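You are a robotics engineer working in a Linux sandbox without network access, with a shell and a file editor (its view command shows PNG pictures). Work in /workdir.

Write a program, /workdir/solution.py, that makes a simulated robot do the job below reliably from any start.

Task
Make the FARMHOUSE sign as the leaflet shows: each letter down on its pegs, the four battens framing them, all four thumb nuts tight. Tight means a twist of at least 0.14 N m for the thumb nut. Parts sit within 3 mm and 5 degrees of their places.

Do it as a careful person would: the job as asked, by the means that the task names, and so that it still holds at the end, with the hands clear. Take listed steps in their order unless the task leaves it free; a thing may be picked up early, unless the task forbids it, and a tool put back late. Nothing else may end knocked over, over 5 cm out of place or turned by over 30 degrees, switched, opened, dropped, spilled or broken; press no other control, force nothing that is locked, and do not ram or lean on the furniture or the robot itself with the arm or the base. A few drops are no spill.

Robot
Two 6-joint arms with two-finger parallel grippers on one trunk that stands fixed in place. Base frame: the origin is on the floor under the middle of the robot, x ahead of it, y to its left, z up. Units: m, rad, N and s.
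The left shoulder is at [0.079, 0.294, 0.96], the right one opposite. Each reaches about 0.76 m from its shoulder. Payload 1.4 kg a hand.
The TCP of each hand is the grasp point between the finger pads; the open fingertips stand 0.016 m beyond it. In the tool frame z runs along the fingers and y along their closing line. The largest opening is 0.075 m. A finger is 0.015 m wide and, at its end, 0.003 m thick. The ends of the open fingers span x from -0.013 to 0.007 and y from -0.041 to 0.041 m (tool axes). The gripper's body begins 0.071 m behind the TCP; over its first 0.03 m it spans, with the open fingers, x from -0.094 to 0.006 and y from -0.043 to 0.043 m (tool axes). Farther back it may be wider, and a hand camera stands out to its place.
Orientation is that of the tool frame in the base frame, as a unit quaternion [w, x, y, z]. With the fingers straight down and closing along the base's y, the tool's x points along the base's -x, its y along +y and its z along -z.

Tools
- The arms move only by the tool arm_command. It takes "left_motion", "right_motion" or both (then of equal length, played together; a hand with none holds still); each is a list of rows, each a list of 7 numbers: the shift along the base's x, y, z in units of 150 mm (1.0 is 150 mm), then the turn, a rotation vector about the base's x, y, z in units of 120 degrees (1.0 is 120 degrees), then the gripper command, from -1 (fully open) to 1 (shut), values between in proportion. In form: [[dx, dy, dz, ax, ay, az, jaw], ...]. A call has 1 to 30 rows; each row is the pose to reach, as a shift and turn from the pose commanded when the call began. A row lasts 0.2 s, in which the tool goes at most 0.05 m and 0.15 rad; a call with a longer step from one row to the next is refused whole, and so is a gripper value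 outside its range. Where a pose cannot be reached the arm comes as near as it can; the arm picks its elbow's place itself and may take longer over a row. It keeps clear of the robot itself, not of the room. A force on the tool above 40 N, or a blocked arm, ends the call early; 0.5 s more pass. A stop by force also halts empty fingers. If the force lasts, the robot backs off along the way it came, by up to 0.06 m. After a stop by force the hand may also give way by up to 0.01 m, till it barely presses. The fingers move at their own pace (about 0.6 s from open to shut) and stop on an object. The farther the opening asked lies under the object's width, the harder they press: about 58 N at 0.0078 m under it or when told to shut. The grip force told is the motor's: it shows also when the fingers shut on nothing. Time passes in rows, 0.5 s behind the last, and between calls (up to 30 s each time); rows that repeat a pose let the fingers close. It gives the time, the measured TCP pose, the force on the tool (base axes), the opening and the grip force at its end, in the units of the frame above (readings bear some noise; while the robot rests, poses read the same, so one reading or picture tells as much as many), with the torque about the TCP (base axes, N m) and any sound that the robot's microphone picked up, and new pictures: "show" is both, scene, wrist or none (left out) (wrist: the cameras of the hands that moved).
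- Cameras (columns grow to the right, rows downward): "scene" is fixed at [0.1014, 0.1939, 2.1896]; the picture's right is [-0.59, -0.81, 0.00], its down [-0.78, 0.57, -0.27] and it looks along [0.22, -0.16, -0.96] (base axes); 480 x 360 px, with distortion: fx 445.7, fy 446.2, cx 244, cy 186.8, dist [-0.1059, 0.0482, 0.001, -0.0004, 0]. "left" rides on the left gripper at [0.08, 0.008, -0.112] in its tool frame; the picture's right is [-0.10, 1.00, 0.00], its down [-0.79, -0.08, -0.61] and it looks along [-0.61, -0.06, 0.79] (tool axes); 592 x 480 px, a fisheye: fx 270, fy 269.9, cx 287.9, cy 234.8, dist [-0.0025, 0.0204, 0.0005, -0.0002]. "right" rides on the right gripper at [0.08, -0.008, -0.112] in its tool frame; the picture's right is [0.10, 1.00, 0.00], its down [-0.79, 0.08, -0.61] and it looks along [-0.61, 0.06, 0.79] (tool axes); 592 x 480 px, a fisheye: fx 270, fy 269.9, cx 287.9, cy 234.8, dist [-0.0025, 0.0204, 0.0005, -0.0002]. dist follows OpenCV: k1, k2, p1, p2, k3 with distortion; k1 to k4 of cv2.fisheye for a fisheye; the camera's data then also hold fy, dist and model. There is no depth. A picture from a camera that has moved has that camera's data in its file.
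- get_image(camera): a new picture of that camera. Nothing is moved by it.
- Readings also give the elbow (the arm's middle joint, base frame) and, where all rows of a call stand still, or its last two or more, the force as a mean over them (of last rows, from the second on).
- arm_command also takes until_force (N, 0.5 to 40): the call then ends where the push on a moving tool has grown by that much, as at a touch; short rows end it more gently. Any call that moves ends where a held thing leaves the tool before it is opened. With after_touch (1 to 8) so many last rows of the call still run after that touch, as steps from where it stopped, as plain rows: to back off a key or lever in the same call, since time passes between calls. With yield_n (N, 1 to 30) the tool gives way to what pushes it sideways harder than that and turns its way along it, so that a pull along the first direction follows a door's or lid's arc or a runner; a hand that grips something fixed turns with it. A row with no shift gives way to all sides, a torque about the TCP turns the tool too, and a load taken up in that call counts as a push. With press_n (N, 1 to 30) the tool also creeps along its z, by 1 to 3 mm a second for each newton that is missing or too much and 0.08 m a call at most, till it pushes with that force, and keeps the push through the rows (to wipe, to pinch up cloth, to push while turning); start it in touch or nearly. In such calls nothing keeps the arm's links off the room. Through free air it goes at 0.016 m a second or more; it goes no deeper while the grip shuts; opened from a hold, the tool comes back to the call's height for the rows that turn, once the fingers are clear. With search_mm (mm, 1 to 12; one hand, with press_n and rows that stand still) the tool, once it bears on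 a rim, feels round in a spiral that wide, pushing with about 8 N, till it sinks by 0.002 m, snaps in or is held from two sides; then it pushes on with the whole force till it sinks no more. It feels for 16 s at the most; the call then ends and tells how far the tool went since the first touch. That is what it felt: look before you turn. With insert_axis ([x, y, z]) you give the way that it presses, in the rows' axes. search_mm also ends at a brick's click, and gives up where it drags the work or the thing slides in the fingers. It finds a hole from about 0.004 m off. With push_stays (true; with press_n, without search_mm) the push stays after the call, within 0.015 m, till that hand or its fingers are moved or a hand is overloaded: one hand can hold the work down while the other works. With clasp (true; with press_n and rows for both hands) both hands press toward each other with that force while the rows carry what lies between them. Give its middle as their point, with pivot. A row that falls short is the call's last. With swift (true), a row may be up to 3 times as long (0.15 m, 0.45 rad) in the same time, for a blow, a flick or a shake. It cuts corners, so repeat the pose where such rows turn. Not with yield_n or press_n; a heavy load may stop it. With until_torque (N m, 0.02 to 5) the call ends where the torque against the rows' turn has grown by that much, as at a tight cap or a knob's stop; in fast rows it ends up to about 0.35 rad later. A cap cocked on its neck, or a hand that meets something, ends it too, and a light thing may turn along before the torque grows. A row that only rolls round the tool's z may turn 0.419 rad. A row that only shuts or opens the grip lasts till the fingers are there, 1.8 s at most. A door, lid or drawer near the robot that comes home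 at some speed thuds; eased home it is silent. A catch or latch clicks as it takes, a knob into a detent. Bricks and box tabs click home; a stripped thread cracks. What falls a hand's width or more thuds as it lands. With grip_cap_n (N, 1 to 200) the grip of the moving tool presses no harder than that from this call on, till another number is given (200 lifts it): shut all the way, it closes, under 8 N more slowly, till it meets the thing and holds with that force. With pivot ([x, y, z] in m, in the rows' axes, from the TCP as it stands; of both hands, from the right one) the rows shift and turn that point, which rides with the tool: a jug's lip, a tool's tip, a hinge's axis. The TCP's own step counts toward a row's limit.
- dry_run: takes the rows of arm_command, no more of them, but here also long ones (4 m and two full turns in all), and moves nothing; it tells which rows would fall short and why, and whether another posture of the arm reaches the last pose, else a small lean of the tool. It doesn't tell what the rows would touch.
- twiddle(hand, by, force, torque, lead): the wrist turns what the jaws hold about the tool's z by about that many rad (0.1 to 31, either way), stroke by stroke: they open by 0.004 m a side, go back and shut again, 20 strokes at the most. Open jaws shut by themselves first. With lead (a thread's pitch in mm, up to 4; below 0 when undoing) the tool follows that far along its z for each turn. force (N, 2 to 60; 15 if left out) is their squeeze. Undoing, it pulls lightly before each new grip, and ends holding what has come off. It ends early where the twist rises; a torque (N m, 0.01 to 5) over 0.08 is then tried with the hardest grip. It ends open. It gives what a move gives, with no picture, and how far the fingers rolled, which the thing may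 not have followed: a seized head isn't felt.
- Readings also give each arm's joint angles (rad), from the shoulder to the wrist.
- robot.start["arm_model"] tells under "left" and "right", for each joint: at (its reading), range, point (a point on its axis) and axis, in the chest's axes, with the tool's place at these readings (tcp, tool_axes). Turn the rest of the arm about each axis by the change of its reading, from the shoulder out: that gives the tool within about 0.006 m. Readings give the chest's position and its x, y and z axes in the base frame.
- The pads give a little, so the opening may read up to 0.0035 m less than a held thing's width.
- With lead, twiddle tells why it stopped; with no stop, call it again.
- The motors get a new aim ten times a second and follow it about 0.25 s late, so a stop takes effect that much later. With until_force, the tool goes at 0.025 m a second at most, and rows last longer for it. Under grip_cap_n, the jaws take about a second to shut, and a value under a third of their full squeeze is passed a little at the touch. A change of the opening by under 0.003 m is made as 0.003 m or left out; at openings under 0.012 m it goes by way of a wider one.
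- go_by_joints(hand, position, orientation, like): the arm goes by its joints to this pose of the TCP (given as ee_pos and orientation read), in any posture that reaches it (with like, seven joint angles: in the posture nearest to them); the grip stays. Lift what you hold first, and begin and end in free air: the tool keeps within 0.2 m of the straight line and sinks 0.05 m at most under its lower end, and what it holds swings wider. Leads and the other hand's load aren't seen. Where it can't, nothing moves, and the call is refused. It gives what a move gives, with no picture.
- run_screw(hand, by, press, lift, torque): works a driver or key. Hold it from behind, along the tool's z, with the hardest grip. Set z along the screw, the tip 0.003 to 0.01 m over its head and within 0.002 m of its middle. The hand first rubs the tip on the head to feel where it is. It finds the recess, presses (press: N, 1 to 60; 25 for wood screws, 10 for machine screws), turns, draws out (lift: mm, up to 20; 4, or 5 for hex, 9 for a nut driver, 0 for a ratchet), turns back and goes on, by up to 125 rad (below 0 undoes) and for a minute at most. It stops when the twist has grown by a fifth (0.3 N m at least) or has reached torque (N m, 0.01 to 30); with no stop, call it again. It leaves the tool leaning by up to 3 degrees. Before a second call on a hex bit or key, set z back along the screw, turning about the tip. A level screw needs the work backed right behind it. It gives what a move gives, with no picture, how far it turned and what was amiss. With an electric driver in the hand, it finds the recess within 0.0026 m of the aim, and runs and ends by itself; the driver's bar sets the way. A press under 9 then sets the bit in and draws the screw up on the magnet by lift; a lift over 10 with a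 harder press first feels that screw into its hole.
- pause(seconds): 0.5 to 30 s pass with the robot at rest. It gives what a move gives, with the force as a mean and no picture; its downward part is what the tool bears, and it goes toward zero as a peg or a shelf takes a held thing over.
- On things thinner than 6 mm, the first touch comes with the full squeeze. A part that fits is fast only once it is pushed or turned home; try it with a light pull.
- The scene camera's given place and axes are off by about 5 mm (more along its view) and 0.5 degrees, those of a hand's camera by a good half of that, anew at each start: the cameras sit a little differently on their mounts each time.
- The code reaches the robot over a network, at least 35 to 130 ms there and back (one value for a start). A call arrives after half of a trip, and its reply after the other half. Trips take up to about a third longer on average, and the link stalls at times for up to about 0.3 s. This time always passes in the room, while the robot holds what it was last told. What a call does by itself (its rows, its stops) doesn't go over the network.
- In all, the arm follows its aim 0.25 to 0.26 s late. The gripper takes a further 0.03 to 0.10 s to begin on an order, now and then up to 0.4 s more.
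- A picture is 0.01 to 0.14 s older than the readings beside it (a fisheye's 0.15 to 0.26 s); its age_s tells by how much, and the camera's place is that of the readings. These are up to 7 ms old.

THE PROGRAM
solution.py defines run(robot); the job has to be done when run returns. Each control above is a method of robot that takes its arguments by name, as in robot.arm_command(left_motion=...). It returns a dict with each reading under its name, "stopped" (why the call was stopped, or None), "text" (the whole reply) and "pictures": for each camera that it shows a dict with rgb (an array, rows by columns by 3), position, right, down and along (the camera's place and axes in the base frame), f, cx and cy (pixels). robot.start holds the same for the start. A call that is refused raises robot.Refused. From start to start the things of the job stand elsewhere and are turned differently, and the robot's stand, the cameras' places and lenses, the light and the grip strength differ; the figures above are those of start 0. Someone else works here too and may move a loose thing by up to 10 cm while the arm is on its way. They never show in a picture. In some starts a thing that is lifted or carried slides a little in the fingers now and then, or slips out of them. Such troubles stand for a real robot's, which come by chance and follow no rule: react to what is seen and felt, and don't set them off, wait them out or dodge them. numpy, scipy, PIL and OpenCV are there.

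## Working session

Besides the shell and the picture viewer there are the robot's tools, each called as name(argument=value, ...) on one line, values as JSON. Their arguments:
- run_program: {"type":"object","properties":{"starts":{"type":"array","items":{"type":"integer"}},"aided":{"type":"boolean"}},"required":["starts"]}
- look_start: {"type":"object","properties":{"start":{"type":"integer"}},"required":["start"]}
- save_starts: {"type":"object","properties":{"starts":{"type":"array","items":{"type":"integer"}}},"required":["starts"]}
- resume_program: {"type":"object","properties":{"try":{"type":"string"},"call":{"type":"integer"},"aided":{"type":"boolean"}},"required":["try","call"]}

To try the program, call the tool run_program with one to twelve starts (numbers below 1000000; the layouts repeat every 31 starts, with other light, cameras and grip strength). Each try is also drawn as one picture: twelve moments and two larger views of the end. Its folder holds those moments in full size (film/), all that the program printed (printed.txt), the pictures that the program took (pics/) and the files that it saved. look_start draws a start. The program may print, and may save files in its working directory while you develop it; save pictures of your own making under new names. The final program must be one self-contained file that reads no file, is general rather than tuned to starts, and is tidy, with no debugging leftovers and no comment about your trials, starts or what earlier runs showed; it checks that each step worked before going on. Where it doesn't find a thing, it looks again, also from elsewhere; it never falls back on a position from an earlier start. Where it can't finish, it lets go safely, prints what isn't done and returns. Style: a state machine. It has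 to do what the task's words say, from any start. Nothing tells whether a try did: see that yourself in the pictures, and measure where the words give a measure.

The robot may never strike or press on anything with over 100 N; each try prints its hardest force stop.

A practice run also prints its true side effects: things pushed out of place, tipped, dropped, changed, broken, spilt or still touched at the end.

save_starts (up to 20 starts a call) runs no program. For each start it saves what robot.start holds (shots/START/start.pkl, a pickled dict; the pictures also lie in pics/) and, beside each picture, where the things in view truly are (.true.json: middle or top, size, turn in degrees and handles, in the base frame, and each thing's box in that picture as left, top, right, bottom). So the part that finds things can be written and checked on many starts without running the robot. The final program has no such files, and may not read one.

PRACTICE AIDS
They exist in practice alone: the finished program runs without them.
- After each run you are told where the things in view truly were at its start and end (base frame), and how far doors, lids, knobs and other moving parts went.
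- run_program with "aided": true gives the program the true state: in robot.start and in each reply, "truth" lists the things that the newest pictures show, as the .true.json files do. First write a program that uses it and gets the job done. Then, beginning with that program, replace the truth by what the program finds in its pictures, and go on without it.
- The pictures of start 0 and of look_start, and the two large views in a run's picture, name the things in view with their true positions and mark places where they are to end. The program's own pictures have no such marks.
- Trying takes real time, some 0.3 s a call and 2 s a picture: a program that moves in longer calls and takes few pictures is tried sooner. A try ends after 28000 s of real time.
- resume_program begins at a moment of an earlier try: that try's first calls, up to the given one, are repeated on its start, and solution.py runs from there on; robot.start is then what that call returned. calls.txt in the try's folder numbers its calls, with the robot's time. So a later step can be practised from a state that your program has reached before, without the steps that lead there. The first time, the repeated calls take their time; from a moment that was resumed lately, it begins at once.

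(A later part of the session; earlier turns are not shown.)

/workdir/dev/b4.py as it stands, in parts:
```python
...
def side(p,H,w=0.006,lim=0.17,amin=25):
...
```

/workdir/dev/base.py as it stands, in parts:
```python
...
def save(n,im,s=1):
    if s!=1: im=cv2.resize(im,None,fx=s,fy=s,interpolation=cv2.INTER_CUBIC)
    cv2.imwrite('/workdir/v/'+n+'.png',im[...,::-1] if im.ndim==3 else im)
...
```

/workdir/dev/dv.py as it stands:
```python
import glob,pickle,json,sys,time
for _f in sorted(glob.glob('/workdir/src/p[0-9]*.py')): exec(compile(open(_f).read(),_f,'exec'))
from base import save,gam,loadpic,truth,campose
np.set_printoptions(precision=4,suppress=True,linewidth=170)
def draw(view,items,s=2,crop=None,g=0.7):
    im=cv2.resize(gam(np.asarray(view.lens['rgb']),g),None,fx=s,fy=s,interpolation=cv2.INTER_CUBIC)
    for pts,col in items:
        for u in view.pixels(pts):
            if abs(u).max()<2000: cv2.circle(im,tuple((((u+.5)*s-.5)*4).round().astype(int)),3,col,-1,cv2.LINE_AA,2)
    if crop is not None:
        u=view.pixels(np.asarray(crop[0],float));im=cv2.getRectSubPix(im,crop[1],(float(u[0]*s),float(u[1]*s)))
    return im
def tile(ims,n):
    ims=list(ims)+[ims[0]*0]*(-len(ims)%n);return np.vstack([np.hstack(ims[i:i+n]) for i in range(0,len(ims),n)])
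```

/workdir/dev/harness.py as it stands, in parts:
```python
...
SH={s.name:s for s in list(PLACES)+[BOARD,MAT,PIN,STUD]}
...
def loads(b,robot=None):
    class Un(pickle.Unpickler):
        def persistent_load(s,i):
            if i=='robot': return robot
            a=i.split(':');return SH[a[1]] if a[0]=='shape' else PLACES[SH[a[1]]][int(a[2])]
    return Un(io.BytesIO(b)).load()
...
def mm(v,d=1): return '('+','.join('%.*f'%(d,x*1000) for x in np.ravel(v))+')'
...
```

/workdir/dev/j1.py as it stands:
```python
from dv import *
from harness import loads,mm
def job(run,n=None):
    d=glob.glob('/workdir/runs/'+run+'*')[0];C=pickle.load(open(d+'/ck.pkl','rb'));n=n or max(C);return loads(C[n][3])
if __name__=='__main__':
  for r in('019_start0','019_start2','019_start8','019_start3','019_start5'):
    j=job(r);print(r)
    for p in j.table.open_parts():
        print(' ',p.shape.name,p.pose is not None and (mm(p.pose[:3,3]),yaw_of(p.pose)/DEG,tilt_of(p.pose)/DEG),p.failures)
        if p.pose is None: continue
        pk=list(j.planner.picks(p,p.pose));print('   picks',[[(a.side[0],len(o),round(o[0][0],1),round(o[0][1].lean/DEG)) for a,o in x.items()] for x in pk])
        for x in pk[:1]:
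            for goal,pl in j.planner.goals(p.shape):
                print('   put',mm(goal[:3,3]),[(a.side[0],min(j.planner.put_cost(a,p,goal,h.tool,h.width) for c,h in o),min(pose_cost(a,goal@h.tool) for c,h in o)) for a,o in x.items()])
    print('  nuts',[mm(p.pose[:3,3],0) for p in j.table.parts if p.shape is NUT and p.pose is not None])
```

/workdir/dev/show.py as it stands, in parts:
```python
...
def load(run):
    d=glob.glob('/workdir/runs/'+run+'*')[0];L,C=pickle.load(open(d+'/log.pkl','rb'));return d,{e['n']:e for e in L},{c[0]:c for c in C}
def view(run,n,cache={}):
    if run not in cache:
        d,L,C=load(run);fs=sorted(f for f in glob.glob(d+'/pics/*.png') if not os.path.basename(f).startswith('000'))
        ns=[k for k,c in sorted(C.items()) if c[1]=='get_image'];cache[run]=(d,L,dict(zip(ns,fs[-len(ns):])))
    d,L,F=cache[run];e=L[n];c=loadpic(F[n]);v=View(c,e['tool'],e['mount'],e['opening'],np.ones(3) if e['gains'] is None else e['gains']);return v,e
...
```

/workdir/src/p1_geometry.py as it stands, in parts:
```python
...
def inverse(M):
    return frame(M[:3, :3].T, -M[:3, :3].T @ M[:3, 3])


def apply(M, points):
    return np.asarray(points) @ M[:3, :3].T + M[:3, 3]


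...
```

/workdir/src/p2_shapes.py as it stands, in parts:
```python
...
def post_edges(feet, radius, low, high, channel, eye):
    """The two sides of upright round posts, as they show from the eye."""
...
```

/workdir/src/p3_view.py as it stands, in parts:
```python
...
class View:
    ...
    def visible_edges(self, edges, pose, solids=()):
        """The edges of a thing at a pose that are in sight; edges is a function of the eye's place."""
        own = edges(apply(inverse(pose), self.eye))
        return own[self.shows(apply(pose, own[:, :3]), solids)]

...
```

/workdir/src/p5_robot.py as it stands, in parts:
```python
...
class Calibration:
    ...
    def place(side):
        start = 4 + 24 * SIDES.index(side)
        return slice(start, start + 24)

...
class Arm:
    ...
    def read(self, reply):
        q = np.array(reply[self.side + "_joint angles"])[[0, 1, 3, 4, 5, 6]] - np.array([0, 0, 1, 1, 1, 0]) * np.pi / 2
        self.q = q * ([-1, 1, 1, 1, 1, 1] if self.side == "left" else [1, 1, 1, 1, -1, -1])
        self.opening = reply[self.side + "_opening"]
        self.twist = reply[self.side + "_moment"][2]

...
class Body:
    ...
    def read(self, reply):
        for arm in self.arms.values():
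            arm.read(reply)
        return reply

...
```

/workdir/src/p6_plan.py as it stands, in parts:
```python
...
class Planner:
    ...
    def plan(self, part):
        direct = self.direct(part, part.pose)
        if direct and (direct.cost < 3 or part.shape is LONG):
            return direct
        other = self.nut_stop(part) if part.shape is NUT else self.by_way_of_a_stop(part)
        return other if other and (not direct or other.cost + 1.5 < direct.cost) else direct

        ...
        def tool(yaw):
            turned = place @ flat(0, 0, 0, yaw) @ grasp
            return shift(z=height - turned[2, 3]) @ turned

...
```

```bash
cd /workdir/dev; cat nh3.py | head -60; cat > en1.py <<'E'
from j1 import *
from show import load
for run in sys.argv[1:]:
    d,L,C=load(run);CK=pickle.load(open(d+'/ck.pkl','rb'));ks=sorted(CK)
    print(run)
    for i,n in enumerate(ks):
        if CK[n][2]!='engage': continue
        j=loads(CK[n][3]);(arm,g),=j.grasps.items();o=[]
        for k in range(n,ks[i+1]+1):
            r=C[k][3]
            if arm.side+'_joint angles' in r:
                arm.read(r);P=arm.tool@inverse(g);o.append(mm(P[:3,3]-j.plan.place[:3,3]))
        h=j.cell.held[arm]
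        print(n,arm.side[0],mm(j.plan.place[:2,3],0),'h',mm(h[:3,3]),*o[:3],*o[-3:],CK[ks[i+1]][2][:3])
E
python3 en1.py 027_start35 027_start38 027_start31 027_start41
```

```text
from dv import *
from harness import note,mm,ST
import dv
def hook(job,R):
    cell,body,tb=job.cell,job.body,job.table
    job.wake();job.calibrate();job.survey()
    f0=dv.fit_nut_all_ways
    def f(view,c,solids=()):
        fits=f0(view,c,solids);cl=np.array([x.closeness for x in fits])
        if ST[0]=='inspect': note('    ways a%.0f'%(np.arccos(unit(view.eye-c)[2])/DEG),mm(c,0),'%.2f'%cl[0],*['%.2f@%d'%(cl[1+18*i:19+18*i].max(),20*cl[1+18*i:19+18*i].argmax()) for i in range(3)],'%.2f'%cl[-1])
        return fits
    dv.fit_nut_all_ways=f
    nuts=[p for p in tb.parts if p.shape is NUT and p.pose is not None]
    for p in sorted(nuts,key=lambda p:p.pose[0,3]):
        try:
            job.plan=Plan(p,{},p.pose,None,0);job.inspect();note('NUT',mm(p.pose[:3,3],0),'tilt%.0f'%(tilt_of(p.pose)/DEG))
        except Trouble as t: note('T',t)
027_start35
466 r (290,-57) h (1.3,-0.4,7.2) (-1.0,0.9,9.0) (-0.9,0.8,9.0) (4.4,2.2,10.4) (4.3,7.3,11.9) (4.0,7.8,17.4) (3.8,7.1,29.4) ret
483 r (290,-57) h (1.6,-0.4,6.7) (-1.1,-0.0,9.4) (-0.9,-0.1,9.4) (4.1,2.9,11.2) (3.4,2.1,11.4) (2.7,2.1,17.2) (2.5,1.4,28.3) ret
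500 r (290,-57) h (1.8,-0.4,6.4) (0.2,-0.9,10.0) (0.4,-1.0,9.8) (4.1,1.9,12.0) (3.5,1.6,11.9) (3.6,1.7,17.3) (3.4,1.1,28.4) ret
517 r (290,-57) h (1.9,-0.5,6.3) (0.9,1.3,9.7) (0.9,1.3,9.7) (5.0,3.2,11.4) (3.7,2.1,11.8) (3.6,2.0,17.0) (3.2,0.8,27.2) ret
536 r (290,-57) h (2.1,-0.4,6.2) (-1.2,1.4,10.0) (-0.9,1.3,10.0) (4.8,3.2,12.1) (3.1,2.5,12.5) (2.2,2.1,17.3) (1.6,0.4,28.6) ret
555 r (290,-57) h (2.1,-0.3,6.0) (0.5,-2.6,5.7) (0.5,-2.6,5.7) (1.2,2.0,7.8) (0.5,2.1,7.5) (0.4,1.5,9.1) (0.1,0.9,5.8) run
600 l (-290,-57) h (1.5,0.2,8.3) (-0.9,-1.9,5.8) (-0.5,-2.5,5.2) (0.5,-2.0,6.3) (-2.4,-1.1,6.2) (-2.4,-1.2,7.2) (-2.1,-0.4,5.6) run
671 r (290,57) h (-0.0,-0.2,7.0) (-1.1,1.2,10.0) (-1.0,0.8,9.2) (3.3,-0.6,8.8) (-0.6,0.9,9.2) (-0.9,0.9,9.9) (0.6,2.5,9.8) run
750 l (-290,57) h (1.4,0.2,8.6) (-0.9,-0.9,5.1) (-0.1,-1.1,5.1) (2.2,-1.8,6.7) (-1.0,-0.1,7.4) (-1.3,-1.2,8.2) (-1.1,-0.0,6.0) run
027_start38
660 l (-290,-57) h (2.1,-0.0,7.0) (-0.4,0.9,8.7) (-0.5,0.4,8.7) (2.8,-1.5,7.2) (-0.2,-0.9,7.2) (-0.2,-1.3,8.3) (-0.1,-0.5,5.8) run
703 r (290,-57) h (2.0,-0.2,7.1) (0.6,-0.9,9.6) (0.0,-0.8,9.6) (-1.9,-0.6,9.0) (-1.9,-0.9,8.7) (-2.1,-2.2,13.5) (-2.2,-2.8,24.4) ret
720 r (290,-57) h (2.7,-0.1,6.3) (-1.2,2.2,10.0) (-0.6,2.4,10.4) (2.3,2.0,12.6) (1.2,1.5,12.6) (0.5,1.7,18.0) (0.3,-0.2,28.4) ret
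737 r (290,-57) h (2.8,-0.2,5.9) (-0.9,0.5,10.6) (-0.9,0.1,10.0) (0.9,1.3,12.1) (0.8,1.5,12.2) (-0.3,0.8,16.6) (-0.6,-0.9,27.3) ret
756 r (290,-57) h (3.0,-0.2,5.6) (-1.4,2.9,11.4) (-0.9,2.5,10.7) (1.1,1.6,13.1) (1.1,0.6,12.8) (-0.1,-0.1,18.7) (-0.2,-1.1,29.7) ret
773 r (290,-57) h (3.2,-0.2,5.4) (-1.4,0.6,11.2) (-0.7,-0.2,10.6) (1.1,1.7,12.9) (0.9,1.7,12.9) (-0.1,0.7,17.5) (-0.9,-0.7,28.6) ret
792 r (290,-57) h (3.3,-0.2,5.3) (-1.7,-0.6,11.0) (-1.0,-0.1,10.8) (0.9,1.2,13.1) (0.9,1.1,13.1) (0.0,0.6,18.6) (-0.2,-0.8,29.4) ret
811 r (290,-57) h (3.2,-0.1,5.5) (-0.6,1.5,10.7) (0.1,2.1,10.7) (1.5,1.4,12.3) (1.0,1.3,12.5) (0.3,1.7,17.5) (0.1,0.2,28.3) ret
828 r (290,-57) h (3.6,-0.1,5.1) (-0.6,-0.8,11.2) (0.0,-0.9,10.9) (1.6,1.9,13.1) (1.5,1.5,13.2) (0.4,0.0,18.5) (0.1,-2.1,29.2) ret
847 r (290,-57) h (3.6,-0.2,5.1) (-0.4,2.4,11.9) (-0.8,2.1,11.3) (1.4,1.3,13.1) (1.5,1.5,13.2) (0.2,0.7,18.0) (0.0,-0.9,28.8) ret
942 r (290,-57) h (1.4,-0.2,7.4) (-1.3,0.5,10.0) (-1.2,0.3,9.7) (2.1,2.3,11.5) (2.3,2.5,11.5) (1.2,1.9,16.5) (0.6,1.0,28.2) ret
959 r (290,-57) h (1.5,-0.2,7.1) (0.6,0.6,9.9) (0.6,0.6,9.9) (1.4,1.5,12.1) (1.4,0.9,11.7) (0.4,0.3,17.3) (0.3,-0.7,28.6) ret
976 r (290,-57) h (2.0,-0.2,6.6) (-0.8,-0.8,10.0) (-0.5,-0.9,10.0) (1.3,1.2,11.8) (1.1,1.7,11.8) (-0.1,1.0,17.8) (-0.3,-0.7,29.0) ret
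997 r (290,-57) h (2.4,-0.2,6.0) (0.5,1.9,10.9) (1.1,1.3,10.9) (2.1,1.6,12.7) (0.6,0.0,12.9) (-0.3,-1.0,18.9) (-0.5,-2.5,30.3) ret
1016 r (290,-57) h (2.3,-0.2,6.1) (-1.1,-0.3,10.6) (-0.6,-0.3,10.6) (0.8,1.2,12.5) (0.7,0.6,12.5) (0.2,0.3,18.7) (-0.3,-0.7,30.7) ret
1033 r (290,-57) h (2.6,-0.2,5.9) (-0.1,-1.0,10.8) (0.5,-0.2,11.1) (0.9,1.2,12.7) (0.7,1.4,12.7) (0.3,2.0,19.0) (-0.4,0.9,30.7) ret
1050 r (290,-57) h (2.6,-0.3,5.9) (-0.4,2.1,11.3) (-1.3,1.5,11.0) (1.1,3.4,13.1) (1.0,2.7,13.0) (0.2,2.0,19.0) (0.1,1.1,30.4) ret
1067 r (290,-57) h (2.5,-0.2,6.1) (-0.4,0.2,10.5) (-0.0,0.2,10.5) (4.4,4.7,9.5) (4.1,4.6,9.7) (1.4,6.9,17.7) (1.0,6.2,29.8) ret
1084 r (290,-57) h (2.4,-0.4,6.2) (0.7,0.5,9.8) (0.7,1.3,10.2) (0.9,1.6,12.0) (1.0,1.2,11.8) (0.2,0.9,17.9) (-0.0,-0.4,30.2) ret
1217 l (-290,57) h (2.7,0.0,7.1) (2.0,-2.0,5.2) (2.0,-2.0,5.2) (-0.5,-0.4,7.2) (-0.5,-0.4,7.4) (-0.5,-1.1,8.4) (-0.1,-0.1,6.2) run
027_start31
569 l (-290,-57) h (1.8,0.3,8.2) (0.7,-1.9,7.6) (1.2,-1.9,4.8) (-0.2,-0.9,5.2) (-1.5,1.1,5.5) (-1.6,0.5,5.5) (-0.8,3.0,5.9) run
615 r (290,-57) h (1.1,-0.1,7.4) (-0.5,-3.0,8.0) (0.8,-2.9,4.8) (0.6,-1.4,4.9) (0.1,-0.6,5.6) (0.1,0.0,6.3) (1.1,1.0,5.8) run
686 l (-290,57) h (2.1,0.3,8.2) (0.3,-0.3,9.7) (0.4,0.4,10.2) (4.2,-0.3,11.5) (-1.9,-0.2,8.6) (-1.2,2.4,15.8) (-1.3,2.0,26.7) ret
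703 l (-290,57) h (2.5,0.3,7.8) (0.4,1.1,10.4) (0.4,1.1,10.4) (4.1,0.1,11.6) (1.0,0.8,11.9) (0.7,-0.3,15.1) (0.6,1.4,11.1) run
841 l (-290,57) h (1.5,0.3,8.4) (0.2,-2.2,5.3) (0.4,-2.3,5.3) (1.5,0.3,6.5) (-1.5,1.1,6.5) (-1.6,0.7,6.4) (-1.3,2.0,6.5) run
910 r (290,57) h (2.9,-0.1,7.1) (-0.3,-0.9,5.8) (-0.3,-0.9,5.8) (1.0,0.5,7.3) (-1.5,1.0,7.2) (-2.5,1.6,7.7) (1.3,2.2,7.7) run
027_start41
542 l (-290,-57) h (-0.5,0.1,7.6) (1.5,-3.0,5.4) (0.4,-2.4,5.4) (-0.3,-1.9,5.0) (-1.5,0.1,5.1) (-1.3,0.2,5.7) (-1.0,1.2,5.3) run
584 r (290,57) h (2.3,-0.2,6.0) (1.3,-1.8,4.3) (1.6,-1.9,4.4) (1.4,0.1,6.8) (-0.1,1.8,7.4) (-1.3,1.4,8.2) (2.4,1.4,5.8) run
635 l (-290,57) h (0.7,0.1,8.0) (0.4,-0.7,4.9) (0.3,-1.0,4.1) (1.4,-2.3,4.0) (0.5,-1.4,4.1) (0.9,-1.8,4.7) (2.0,0.3,4.6) run
698 r (290,-57) h (1.1,-0.3,6.6) (0.4,-0.2,10.3) (0.8,-0.6,10.0) (3.9,0.4,11.8) (1.5,0.9,11.9) (2.0,2.8,18.4) (2.2,3.0,29.6) ret
716 r (290,-57) h (1.2,-0.5,6.5) (0.1,1.9,9.7) (0.2,2.3,10.1) (6.7,4.0,10.7) (6.6,0.8,9.3) (3.1,4.0,15.8) (2.6,4.2,28.1) ret
```

```bash
cd /workdir; cat src/p3_view.py; cat src/p4_find.py | sed -n '1,400p'
```

```text
# ---------------------------------------------------------------- pictures

def sample(image, pixels):
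    grid = pixels.astype(np.float32).reshape(len(pixels), -1, 2)
    values = cv2.remap(image, grid[..., 0], grid[..., 1], cv2.INTER_CUBIC)
    return values.reshape(pixels.shape[:-1] + image.shape[2:])


class Fit:
    """A pose found in a picture, with the share of its edges that agree and their number."""

    def __init__(self, pose, share=0.0, count=0, information=None, closeness=0.0):
        self.pose, self.share, self.count, self.information = pose, share, count, information
        self.closeness = closeness

    @property
    def merit(self):
        """Edges that agree, less twice those that do not."""
        return self.count * (3 - 2 / max(self.share, 0.01))


class View:
    """A picture of a hand camera, with the pose of the tool that carries the camera."""

    def __init__(self, picture, tool, mount, opening, gains):
        self.lens = picture
        self.tool, self.mount, self.opening = tool, mount, opening
        self.rgb = cv2.GaussianBlur(np.asarray(picture["rgb"], np.float32), (0, 0), 0.6) * np.float32(gains)
        self.level = cv2.GaussianBlur(self.rgb.mean(2), (0, 0), 1.5) + 15

    @property
    def camera(self):
        return self.tool @ self.mount

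    @property
    def eye(self):
        return self.camera[:3, 3]

    def project(self, points):
        """Pixels of points in the camera's frame."""
        k = self.lens["dist"]
        off = np.hypot(points[..., 0], points[..., 1]) + 1e-12
        angle = np.arctan2(off, points[..., 2])
        a2 = angle * angle
        scale = angle * (1 + a2 * (k[0] + a2 * (k[1] + a2 * (k[2] + a2 * k[3])))) / off
        return np.stack([points[..., 0] * scale * self.lens["f"] + self.lens["cx"],
                         points[..., 1] * scale * self.lens["fy"] + self.lens["cy"]], -1)

    def pixels(self, points):
        return self.project(apply(inverse(self.camera), points))

    def inside(self, pixels, margin=4):
        rows, columns = self.rgb.shape[:2]
        u, v = pixels[..., 0], pixels[..., 1]
        return ((u > margin) & (u < columns - margin) & (v > margin) & (v < rows - margin)
                & (np.hypot(u - self.lens["cx"], v - self.lens["cy"]) < 1.11 * self.lens["f"] - margin))

    def past_fingers(self, points, margin=0.01):
        """Which points, in the tool's frame, the hand does not hide."""
        eye = self.mount[:3, 3]

        def bearing(p):
            d = p - eye
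            return np.arctan2(-d[..., 0], d[..., 2]), d[..., 1] / (np.hypot(d[..., 0], d[..., 2]) + 1e-9)

        ahead, across = bearing(points)
        free = ahead < 50 * DEG
        for sign in (1, -1):
            lines = [bearing((line * MM + [0, self.opening / 2, 0]) * [1, sign, 1])
                     for line in (FINGER_BACK, FINGER_PAD, FINGER_BACK * [1, 0, 1])]
            spans = np.array([np.interp(ahead, *line) for line in lines])
            beyond = np.maximum(sign * points[..., 1], sign * eye[1]) > self.opening / 2 - 2 * MM
            free &= ~(beyond & (ahead > lines[0][0][0] - margin) & (across > spans.min(0) - margin)
                      & (across < spans.max(0) + margin))
        return free

    def shows(self, points, solids=()):
        """Which points lie in the picture, hidden neither by the hand nor by (shape, pose) solids."""
        seen = self.inside(self.pixels(points)) & self.past_fingers(apply(inverse(self.tool), points))
        for shape, pose in solids:
            which = np.flatnonzero(seen)
            start, eye = apply(inverse(pose), points[which]), apply(inverse(pose), self.eye)
            way = unit(eye - start)
            reach = shape.radius + shape.height
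            near = norm(np.cross(start, way), axis=1) < reach
            which, start, way = which[near], start[near], way[near]
            rise = np.where(np.abs(way[:, 2]) < 0.2, 0.2, way[:, 2])
            heights = np.linspace(-0.5, 0.5, 9) * shape.height
            along = np.maximum((heights - start[:, 2:]) / rise[:, None], 0)
            seen[which] = shape.gap(start[:, None] + along[..., None] * way[:, None]).min(1) > 1.5 * MM
        return seen

    def visible_edges(self, edges, pose, solids=()):
        """The edges of a thing at a pose that are in sight; edges is a function of the eye's place."""
        own = edges(apply(inverse(pose), self.eye))
        return own[self.shows(apply(pose, own[:, :3]), solids)]

    def search(self, edges, X, reach):
        """Looks across each edge, at X in the camera's frame, for the step in its channel."""
        points = apply(X, edges[:, :3])
        at = self.project(points)
        along = unit(self.project(points + 1e-4 * edges[:, 3:6] @ X[:3, :3].T) - at)
        across = np.c_[-along[:, 1], along[:, 0]]
        steps = np.arange(-reach - 1.5, reach + 1.6, 0.5)
        lines = at[:, None] + steps[None, :, None] * across[:, None]
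        colours = sum(sample(self.rgb, lines + offset * along[:, None]) for offset in (-1, 0, 1)) / 3
        change, steps = colours[:, 4:] - colours[:, :-4], steps[2:-2]
        channels = edges[:, 6].astype(int)
        slope = np.einsum("nsc,nc->ns", change, CHANNELS[channels])
        slope[channels == ANY] = norm(change[channels == ANY] @ ANY_CHANGE.T, axis=2)
        peak = (slope[:, 1:-1] >= slope[:, :-2]) & (slope[:, 1:-1] >= slope[:, 2:])
        merit = np.where(peak, slope[:, 1:-1], 0) * np.exp(-0.5 * (steps[1:-1] / reach) ** 2)
        best, row = merit.argmax(1) + 1, np.arange(len(edges))
        a, b, c = slope[row, best - 1], slope[row, best], slope[row, best + 1]
        offset = steps[best] + np.clip(0.25 * (a - c) / np.minimum(a - 2 * b + c, -1e-6), -0.5, 0.5)
        found = at + offset[:, None] * across
        contrast = b / np.maximum(sample(self.level, found[:, None])[:, 0], 15)
        weight = np.clip(contrast / 0.12, 0, 1) * (contrast > 0.04) * peak[row, best - 1] * self.inside(found)
        return found, across, weight

    def align(self, edges, X, prior, reaches, start=None):
        """Moves edges from X in the camera's frame onto the picture; prior weighs the move."""
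        pose = X if start is None else start
        if len(edges) < 8:
            return Fit(pose, information=np.zeros((6, 6)))
        points = edges[:, :3]
        families = edges[:, 6:7] == np.unique(edges[:, 6])
        swell = np.zeros(families.shape[1])
        stiffness = np.diag(np.r_[np.zeros(6), np.full(len(swell), 4.0)])
        stiffness[:6, :6] = prior
        for reach in reaches:
            found, across, weight = self.search(edges, pose, reach)
            for step in range(3):
                seen = apply(pose, points)
                at = self.project(seen)
                slopes = np.stack([((self.project(seen + 1e-5 * axis) - at) * across).sum(1) / 1e-5
                                   for axis in pose[:3, :3].T], 1)
                J = np.c_[slopes, np.cross(points, slopes), families]
                error = ((found - at) * across).sum(1) - families @ swell
                spread = max(0.4, 0.35 * reach * 0.65 ** step)
                w = weight / (1 + (error / spread) ** 2) ** 1.5 / max(0.7, spread) ** 2
                H = J.T @ (J * w[:, None])
                d = np.linalg.solve(H + stiffness, J.T @ (w * error) - stiffness @ np.r_[six(inverse(X) @ pose), swell])
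                pose, swell = pose @ small(d), swell + d[6:]
        agree = (np.abs(error) < 0.9) & (weight > 0)
        information = H[:6, :6] - H[:6, 6:] @ np.linalg.solve((H + stiffness)[6:, 6:], H[6:, :6])
        return Fit(pose, agree.mean(), int(agree.sum()), information, np.mean(weight / (1 + (error / 0.5) ** 2)))

    def fit(self, edges, pose, spread, reaches, solids=(), start=None):
        """Fits edges near a pose; spread is its doubt, in its own axes."""
        to_camera = inverse(self.camera)
        prior = np.diag(1 / np.square(spread))
        fit = Fit(pose if start is None else start)
        for part in (reaches[:-2], reaches[-2:]):
            if len(part):
                shown = self.visible_edges(edges, fit.pose, solids)
                fit = self.align(shown, to_camera @ pose, prior, part, to_camera @ fit.pose)
                fit.pose = self.camera @ fit.pose
        return fit

    def from_above(self, xs, ys, z):
        """The picture laid onto a level grid, and where that grid is in sight."""
        x, y = np.meshgrid(xs, ys)
        points = np.stack([x, y, np.full_like(x, z)], -1)
        pixels = self.pixels(points)
        seen = self.inside(pixels) & self.past_fingers(apply(inverse(self.tool), points), 0.02)
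        return sample(self.rgb, pixels), seen


# ---------------------------------------------------------------- finding the parts

CELL = 2 * MM
LYING = np.array([8 * MM, 8 * MM, 8 * MM, 0.25, 0.25, 0.25])
LYING_LONG = np.array([8 * MM, 8 * MM, 3 * MM, 0.1, 0.008, 0.05])
TEMPLATES = {}


def ramp(value, low, high):
    return np.clip((value - low) / (high - low), 0, 1)


def level_grid(view, z, around, reach):
    """The picture from above on a grid of CELL, with its axes and where it is in sight."""
    steps = np.arange(-round(reach / CELL) * 2, round(reach / CELL) * 2) * CELL / 2
    rgb, seen = view.from_above(around[0] + steps, around[1] + steps, z)
    size = (len(steps) // 2,) * 2
    seen = cv2.resize(seen.astype(np.float32), size, interpolation=cv2.INTER_AREA) > 0.9
    steps = steps[::2] + CELL / 4
    return np.maximum(cv2.resize(rgb, size, interpolation=cv2.INTER_AREA), 0), seen, around[0] + steps, around[1] + steps


def templates(shape):
    """The inward directions along a shape's top outline, at every turn."""
    if shape.name not in TEMPLATES:
        edges = np.vstack([edges_along(at_height(loop, 0), TIN, 1.0, 0.0) for loop in shape.loops])
        half = int(shape.radius / CELL) + 2
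        TEMPLATES[shape.name] = []
        for yaw in np.arange(0, 180 if shape.symmetric else 360, 10) * DEG:
            turned = moved(edges, flat(0, 0, 0, yaw))
            cells = np.rint(turned[:, :2] / CELL).astype(int) + half
            image = np.zeros((2 * half + 1, 2 * half + 1, 2), np.float32)
            np.add.at(image, (cells[:, 1], cells[:, 0]), np.c_[-turned[:, 4], turned[:, 3]] / len(edges))
            TEMPLATES[shape.name].append((yaw, image))
    return TEMPLATES[shape.name]


def peaks(score, count, apart, least):
    score = score.copy()
    for _ in range(count):
        _, best, _, (column, row) = cv2.minMaxLoc(score)
        if best < least:
            return
        yield row, column
        cv2.circle(score, (column, row), apart, 0, -1)


def fit_lying(view, shape, pose, solids=()):
    """Fits a part that lies about level at a pose, or leans over an edge there."""
    pixel = norm(view.eye - pose[:3, 3]) / view.lens["f"]
    wide = float(np.clip(4 * MM / pixel, 4, 9))
    reaches = (wide, wide * 0.7, 3, 2, 2)
    best = view.fit(shape.edges, pose, LYING_LONG if shape is LONG else LYING, reaches, solids)
    if 0.4 < best.share < 0.88 and shape is not LONG:
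        for angle in np.arange(0, 360, 60) * DEG:
            leaning = pose @ small([0, 0, 0, 0.3 * np.cos(angle), 0.3 * np.sin(angle), 0])
            fit = view.fit(shape.edges, pose, LYING, reaches, solids, start=leaning)
            if fit.count > best.count + 2:
                best = fit
    return best


def find_letters(view, names, mat, around, reach, tries=2):
    """Yields (name, fit) for what looks like one of these letters, lying face up."""
    top = mat + LETTER_HEIGHT * MM - 2 * MM
    rgb, seen, xs, ys = level_grid(view, top, around, reach)
    r, g, b = cv2.split(rgb + 10)
    tin = ramp(b / g, 0.88, 1.0) * ramp(r / g, 0.82, 0.94) * ramp(r / g, 1.45, 1.25) * ramp(b, 35, 70) * seen
    image = cv2.GaussianBlur(np.log(b) + 0.5 * tin.astype(np.float32), (0, 0), 0.8)
    slope = np.dstack([cv2.Sobel(image, -1, 1, 0), cv2.Sobel(image, -1, 0, 1)]) / 8
    slope *= cv2.erode(seen.astype(np.uint8), np.ones((3, 3)))[..., None] / (norm(slope, axis=2, keepdims=True) + 0.05)
    likely = cv2.blur(tin, (21, 21)) > 0.12
    if not likely.any():
        return
    left, upper, width, height = cv2.boundingRect(likely.astype(np.uint8))
    for name in names:
        shape = LETTERS[name]
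        half = len(templates(shape)[0][1]) // 2
        window = np.pad(slope, ((half, half), (half, half), (0, 0)))[upper:upper + height + 2 * half,
                                                                    left:left + width + 2 * half]
        scores = np.array([cv2.matchTemplate(window, image, cv2.TM_CCORR) for _, image in templates(shape)])
        scores *= likely[upper:upper + height, left:left + width]
        for row, column in peaks(scores.max(0), tries, 12, 0.28):
            yaw = templates(shape)[scores[:, row, column].argmax()][0]
            pose = flat(xs[left + column], ys[upper + row], top - shape.height / 2, yaw)
            fit = fit_lying(view, shape, pose)
            if fit.share > 0.6 and fit.count > 0.45 * shape.size:
                yield name, fit


def find_battens(view, shape, mat, around, reach, yaws):
    """Yields fits for what looks like a batten of this shape, turned by one of the yaws."""
    middle = mat + shape.height / 2
    rgb, seen, xs, ys = level_grid(view, middle, around, reach)
    r, g, _ = cv2.split(rgb + 5)
    orange = ((2 * ramp(r / g, 1.18, 1.34) - 1) * seen).astype(np.float32)
    if (orange > 0.5).sum() < 300:
        return
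    length = round(2 * shape.outline[:, 0].max() / CELL)
    margin = length // 2
    orange = np.pad(orange, margin)
    centre = (len(orange) - 1) / 2

    def total(image, along, across):
        return cv2.boxFilter(image, -1, (along, across), normalize=False, borderType=cv2.BORDER_CONSTANT)

    best, best_yaw = np.zeros_like(orange), np.zeros_like(orange)
    for yaw in yaws:
        spin = cv2.getRotationMatrix2D((centre, centre), yaw / DEG, 1)
        turned = cv2.warpAffine(orange, spin, orange.shape)
        caps = total(turned, length + 24, 7) - total(turned, length + 6, 7)
        sides = total(turned, length, 29) - total(turned, length, 23)
        score = (total(turned, length - 4, 7) - 2 * caps - 0.5 * sides) / 7
        score = cv2.warpAffine(score, spin, orange.shape, flags=cv2.WARP_INVERSE_MAP)
        best_yaw[score > best] = yaw
        best = np.maximum(best, score)
    for _ in range(3):
        _, score, _, (column, row) = cv2.minMaxLoc(best)
        if score < (100 if shape is SHORT else 170):
            return
        pose = flat(xs[0] + (column - margin) * CELL, ys[0] + (row - margin) * CELL, middle, best_yaw[row, column])
        span = 2 * margin * pose[:2, 0]
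        cv2.line(best, np.int32([column, row] - span), np.int32([column, row] + span), 0, 25)
        fit = max((fit_lying(view, shape, pose @ shift(slide * MM)) for slide in (0, -6, 6)), key=lambda f: f.count)
        if fit.share > 0.6 and holes_seen(view, shape, fit.pose):
            yield fit


def holes_seen(view, shape, pose):
    """How many of a batten's holes show as dark spots where they should."""
    seen = 0
    for x, y in shape.holes / MM:
        spots = at_height([(x, y)] + arc(x, y, 6.5, 0, 360, 8)[:-1], shape.lap_top)
        spots = apply(pose, spots * MM)
        if view.shows(spots).all():
            red = sample(view.rgb, view.pixels(spots)[:, None])[:, 0, 0]
            seen += red[0] < 0.8 * np.median(red[1:])
    return seen


def fit_nut(view, pose, solids=(), reaches=(8, 5, 3, 2, 2)):
    """Fits a nut that lies about as at a pose."""
    rolls = 0.15 if 20 * DEG < tilt_of(pose) < 160 * DEG else 0.01
    level = frame(at=pose[:3, 3])
    turned = inverse(level) @ pose
    fit = view.fit(lambda eye: moved(NUT.edges(eye @ turned[:3, :3]), turned), level,
                   [7 * MM, 7 * MM, 1.8 * MM, 0.02, 0.02, rolls], reaches, solids)
    fit.pose = fit.pose @ turned
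    return fit


def fit_nut_nearby(view, pose, solids=()):
    """Fits a nut at a pose or at the darkest round spot near it; its top may shine, so also above that spot."""
    centre = pose[:3, 3]
    ahead = unit(view.eye - centre)
    right = unit(np.cross(UP, ahead) + 1e-9)
    steps, above = np.arange(-34, 35) * MM, np.cross(ahead, right)
    points = centre + steps[:, None] * right + steps[:, None, None] * above
    radii = np.hypot(*np.mgrid[-15:16, -15:16])
    around, within = np.abs(radii - 14) < 1.5, radii < 9.5
    score = cv2.matchTemplate(np.log(np.maximum(sample(view.level, view.pixels(points)), 15)),
                              np.float32(around / around.sum() - within / within.sum()), cv2.TM_CCORR)
    column, row = cv2.minMaxLoc(score)[3]
    spots = points[row + 15, column + 15] + np.outer([0, 3 * MM, 6 * MM], above)
    spots += (spots - view.eye) * (centre[2] - spots[:, 2:]) / (spots - view.eye)[:, 2:]
    return max((fit_nut(view, frame(pose[:3, :3], at), solids, (6, 4, 3, 2, 2)) for at in (centre, *spots)),
               key=lambda fit: fit.closeness)


def fit_nut_all_ways(view, centre, solids=()):
    """Fits a nut near a point in each of the ways in which it can lie."""
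    centre = fit_nut_nearby(view, frame(at=centre), solids).pose[:3, 3]
    return [fit_nut(view, frame(turn(UP * yaw) @ turn([0, tilt, 0]), centre), solids, (5, 3, 2, 2))
            for tilt in NUT.TILTS for yaw in ([0] if tilt in (0, np.pi) else np.arange(0, 360, 20) * DEG)]


def nut_likeness(view, fit):
    """How well a fit explains a nut: its outline is close, and each of its faces is evenly shaded."""
    rings = [view.pixels(apply(fit.pose, ring * MM)) for ring in NUT.rings]
    corner = np.vstack(rings).min(0) - 3
    columns, rows = (np.vstack(rings).max(0) + 3 - corner).astype(int)
    grid = np.dstack(np.meshgrid(np.arange(columns), np.arange(rows)))
    shade = np.log(np.maximum(sample(view.rgb, grid + corner).mean(2), 0) + 15)
    faces = [rings[:1], rings[1:2]] + [rings[index:index + 2] for index in range(1, 5)] + [rings[5:]]
    labels = np.zeros((rows, columns), np.uint8)
    for label, face in list(enumerate(faces, 1))[::1 if apply(inverse(fit.pose), view.eye)[2] > 0 else -1]:
        cv2.fillConvexPoly(labels, cv2.convexHull(np.int32((np.vstack(face) - corner) * 16)), label, shift=4)
    inner = cv2.erode(labels, np.ones((7, 7))) > 0
    terms = (labels[inner][:, None] == np.arange(1, 8))[:, :, None] * np.c_[grid[inner], np.ones(inner.sum())][:, None]
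    terms = terms.reshape(-1, 21)
    rest = shade[inner] - terms @ np.linalg.lstsq(terms, shade[inner], rcond=None)[0]
    return fit.closeness - 0.3 * np.log(np.sqrt(np.sum(rest ** 2) / (inner.sum() + 1)) + 0.01)


def find_nuts(view, mat, around, reach):
    """Yields fits for round black things of a nut's size."""
    rgb, seen, xs, ys = level_grid(view, mat + 6 * MM, around, reach)
    r, g, b = cv2.split(rgb + 5)
    ground = ((b < 0.95 * g) & (r < 1.3 * g) & (g > 60) & seen).astype(np.float32)
    ground_near = cv2.blur(ground, (25, 25))
    level = cv2.blur(g * ground, (25, 25)) / (ground_near + 1e-3)
    dark = (np.maximum(r, g) < np.where((r > 0.93 * g) & (b > 0.86 * g), 0.8, 0.55) * level) & seen & (ground_near > 0.3)
    dark = cv2.morphologyEx(dark.astype(np.uint8), cv2.MORPH_OPEN, cv2.getStructuringElement(cv2.MORPH_ELLIPSE, (7, 7)))
    _, _, stats, centres = cv2.connectedComponentsWithStats(dark)
    for (*_, area), (column, row) in zip(stats[1:], centres[1:]):
        if 50 < area < 330:
            pose = resting(NUT, shift(xs[0] + column * CELL, ys[0] + row * CELL, mat + 6 * MM), view.eye)
            fit = fit_nut(view, pose)
            if 0.35 < fit.share < 0.8:
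                fit = max(fit_nut_all_ways(view, pose[:3, 3]), key=lambda fit: fit.share)
            if fit.share > 0.6 and fit.count > 20:
                yield fit


def fit_board(view, doubt, reaches, solids=(), landmarks=()):
    """Fits the tool's pose to the board and to (shape, pose) landmarks on it.

    The doubt is the covariance of that pose in the tool's axes.
    """
    def edges(eye):
        return np.vstack([board_edges(eye), post_edges(PEGS, PEG_RADIUS, 4 * MM, 11 * MM, BRASS, eye),
                          post_edges(STUDS, STUD_RADIUS, 3 * MM, 26 * MM, ANY, eye)])

    rows = [view.visible_edges(edges, np.eye(4), solids)]
    for shape, pose in landmarks:
        others = [solid for solid in solids if solid[1] is not pose]
        rows.append(moved(view.visible_edges(shape.edges, pose, others)[::2], pose))
    fit = view.align(moved(np.vstack(rows), inverse(view.tool)), inverse(view.mount), np.linalg.inv(doubt), reaches)
    fit.pose = view.tool @ inverse(view.mount @ fit.pose)
    return fit


def find_board(view, height):
    """The board's pose from its dark shape on the mat and its print, or None; the view is in the base frame."""
    cell = 4 * MM
    along, across = np.arange(-0.6, 0.6, cell), np.arange(-0.3, 0.3, cell)
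    middle = np.array([view.eye[0] + 0.15, 0])
    width, length = round(BOARD_WIDTH * MM / cell), round(BOARD_LENGTH * MM / cell)
    rgb, seen = view.from_above(middle[0] + across, middle[1] + along, height)
    r, g, _ = cv2.split(np.maximum(rgb, 1))
    dark = (ramp(g / np.percentile(g[seen], 70), 0.75, 0.5) * ramp(r / g, 1.9, 1.6) - 0.5) * seen
    maps = np.dstack([dark, ramp(r / g, 1.1, 1.0) * ramp(g, 40, 70) * seen]).astype(np.float32)
    yaws, scores = np.arange(-12, 13, 2) * DEG, []
    for yaw in yaws:
        spin = cv2.getRotationMatrix2D((len(across) / 2, len(along) / 2), yaw / DEG, 1)
        turned = cv2.warpAffine(maps, spin, dark.shape[::-1])
        inner = cv2.boxFilter(turned, -1, (width, length), normalize=False)
        ring = cv2.boxFilter(turned, -1, (width + 8, length + 16), normalize=False) - inner
        scores.append(inner[..., 0] - inner[..., 1] + ring[..., 1] - ring[..., 0])
    scores = np.array(scores)
    loose = np.array([0.03, 0.03, 0.01, 0.04, 0.04, 0.1])
    for row, column in peaks(scores.max(0), 3, width // 2, 1):
        yaw = yaws[scores[:, row, column].argmax()]
        guess = flat(*(middle + turn(UP * yaw)[:2, :2] @ [across[column], along[row]]), height, yaw - np.pi / 2)
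        for slide in (0, 12, -12, 24, -24, 36, -36, 48, -48, 60, -60):
            fit = view.fit(board_rim, guess @ shift(slide * MM), loose, (8, 8, 8, 5, 3))
            fit = view.fit(board_edges, fit.pose, loose, (8, 6, 4, 2, 2))
            if fit.share > 0.8 and fit.count > 300:
                return fit.pose
    return None


def colour_gains(view):
    """Gains that give the mat beside the board its usual colour, or None."""
    spots = [(x, y) for x in np.arange(-0.3, 0.3, 0.01) for y in (-0.085, -0.078, 0.078)]
    spots = at_height(spots, MAT_Z)
    spots = spots[view.shows(spots)]
    if len(spots) < 30:
        return None
    colours = sample(view.rgb, view.pixels(spots)[:, None])[:, 0] + 1
    return np.array([0.8, 1, 0.89]) / np.median(colours / colours[:, 1:2], axis=0)
```

```bash
cd /workdir/dev; cat > en2.py <<'E'
from show import *
def ov(run,n,s=5,size=(400,400)):
    v,e=view(run,n);it=[]
    for name,p0,p in e['fits'][-1:]:
        P=p if p is not None else p0
        ed=v.visible_edges(NUT.edges,P);it.append((apply(P,ed[:,:3]),(0,255,0)))
    ps=post_edges(STUDS,STUD_RADIUS,18*MM,28.1*MM,ANY,v.eye);it.append((ps[:,:3],(255,0,0)))
    for sh,P in [(SH[a],b) for a,b in e['solids']]:
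        if sh in(LONG,SHORT): ed=v.visible_edges(sh.edges,P);it.append((apply(P,ed[:,:3]),(0,128,255)))
    im=draw(v,it,s,(apply(v.tool,np.array([0,0,.012])),size),.55);cv2.putText(im,str(n),(5,20),0,.7,(255,255,0),2);return im
ims=[]
for a in sys.argv[1:]:
    if '_' in a: run=a
    else: ims.append(ov(run,int(a)))
save('o',tile(ims,4))
E
python3 en2.py 027_start35 464 466 555 600 027_start38 701 703 942 1217
```

```text
(no output)
```

View /workdir/v/o.png

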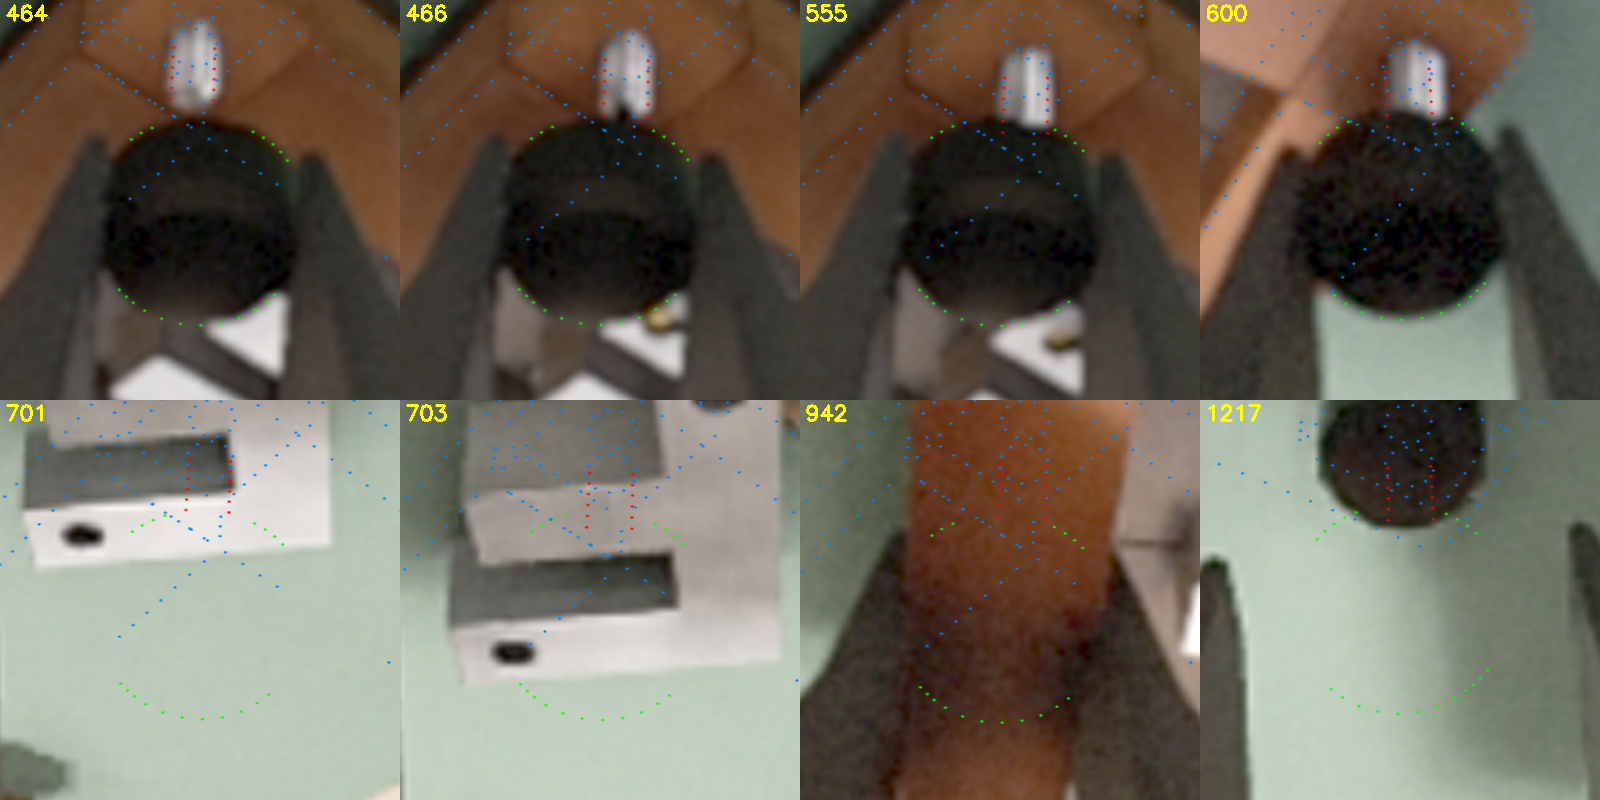

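```bash
cd /workdir; ls runs/027_start38/pics/*.png | wc -l; ls runs/027_start38/pics/*.png | sort -V | sed -n '1,6p;$p'; ls runs/027_start38/pics/*.png | sort -V | tail -3; python3 - <<'E'
import pickle
L,C=pickle.load(open('runs/027_start38/log.pkl','rb'));ns=[c[0] for c in C if c[1]=='get_image'];print(len(ns),ns[:5],ns[-3:])
E
```

```text
345
runs/027_start38/pics/000_left.png
runs/027_start38/pics/000_right.png
runs/027_start38/pics/000_scene.png
runs/027_start38/pics/003_left.png
runs/027_start38/pics/006_right.png
runs/027_start38/pics/010_left.png
runs/027_start38/pics/1473_right.png
runs/027_start38/pics/1455_right.png
runs/027_start38/pics/1462_right.png
runs/027_start38/pics/1473_right.png
342 [3, 6, 9, 11, 13] [1383, 1390, 1401]
```

```bash
cd /workdir/dev; sed -i "s|if not os.path.basename(f).startswith('000'))|if not os.path.basename(f).startswith('000'));fs.sort(key=lambda f:int(os.path.basename(f).split('_')[0]))|" show.py; python3 en2.py 027_start38 660 701 703 720 737 942 959 1217 027_start46 505 507 524 541
```

```text
(no output)
```

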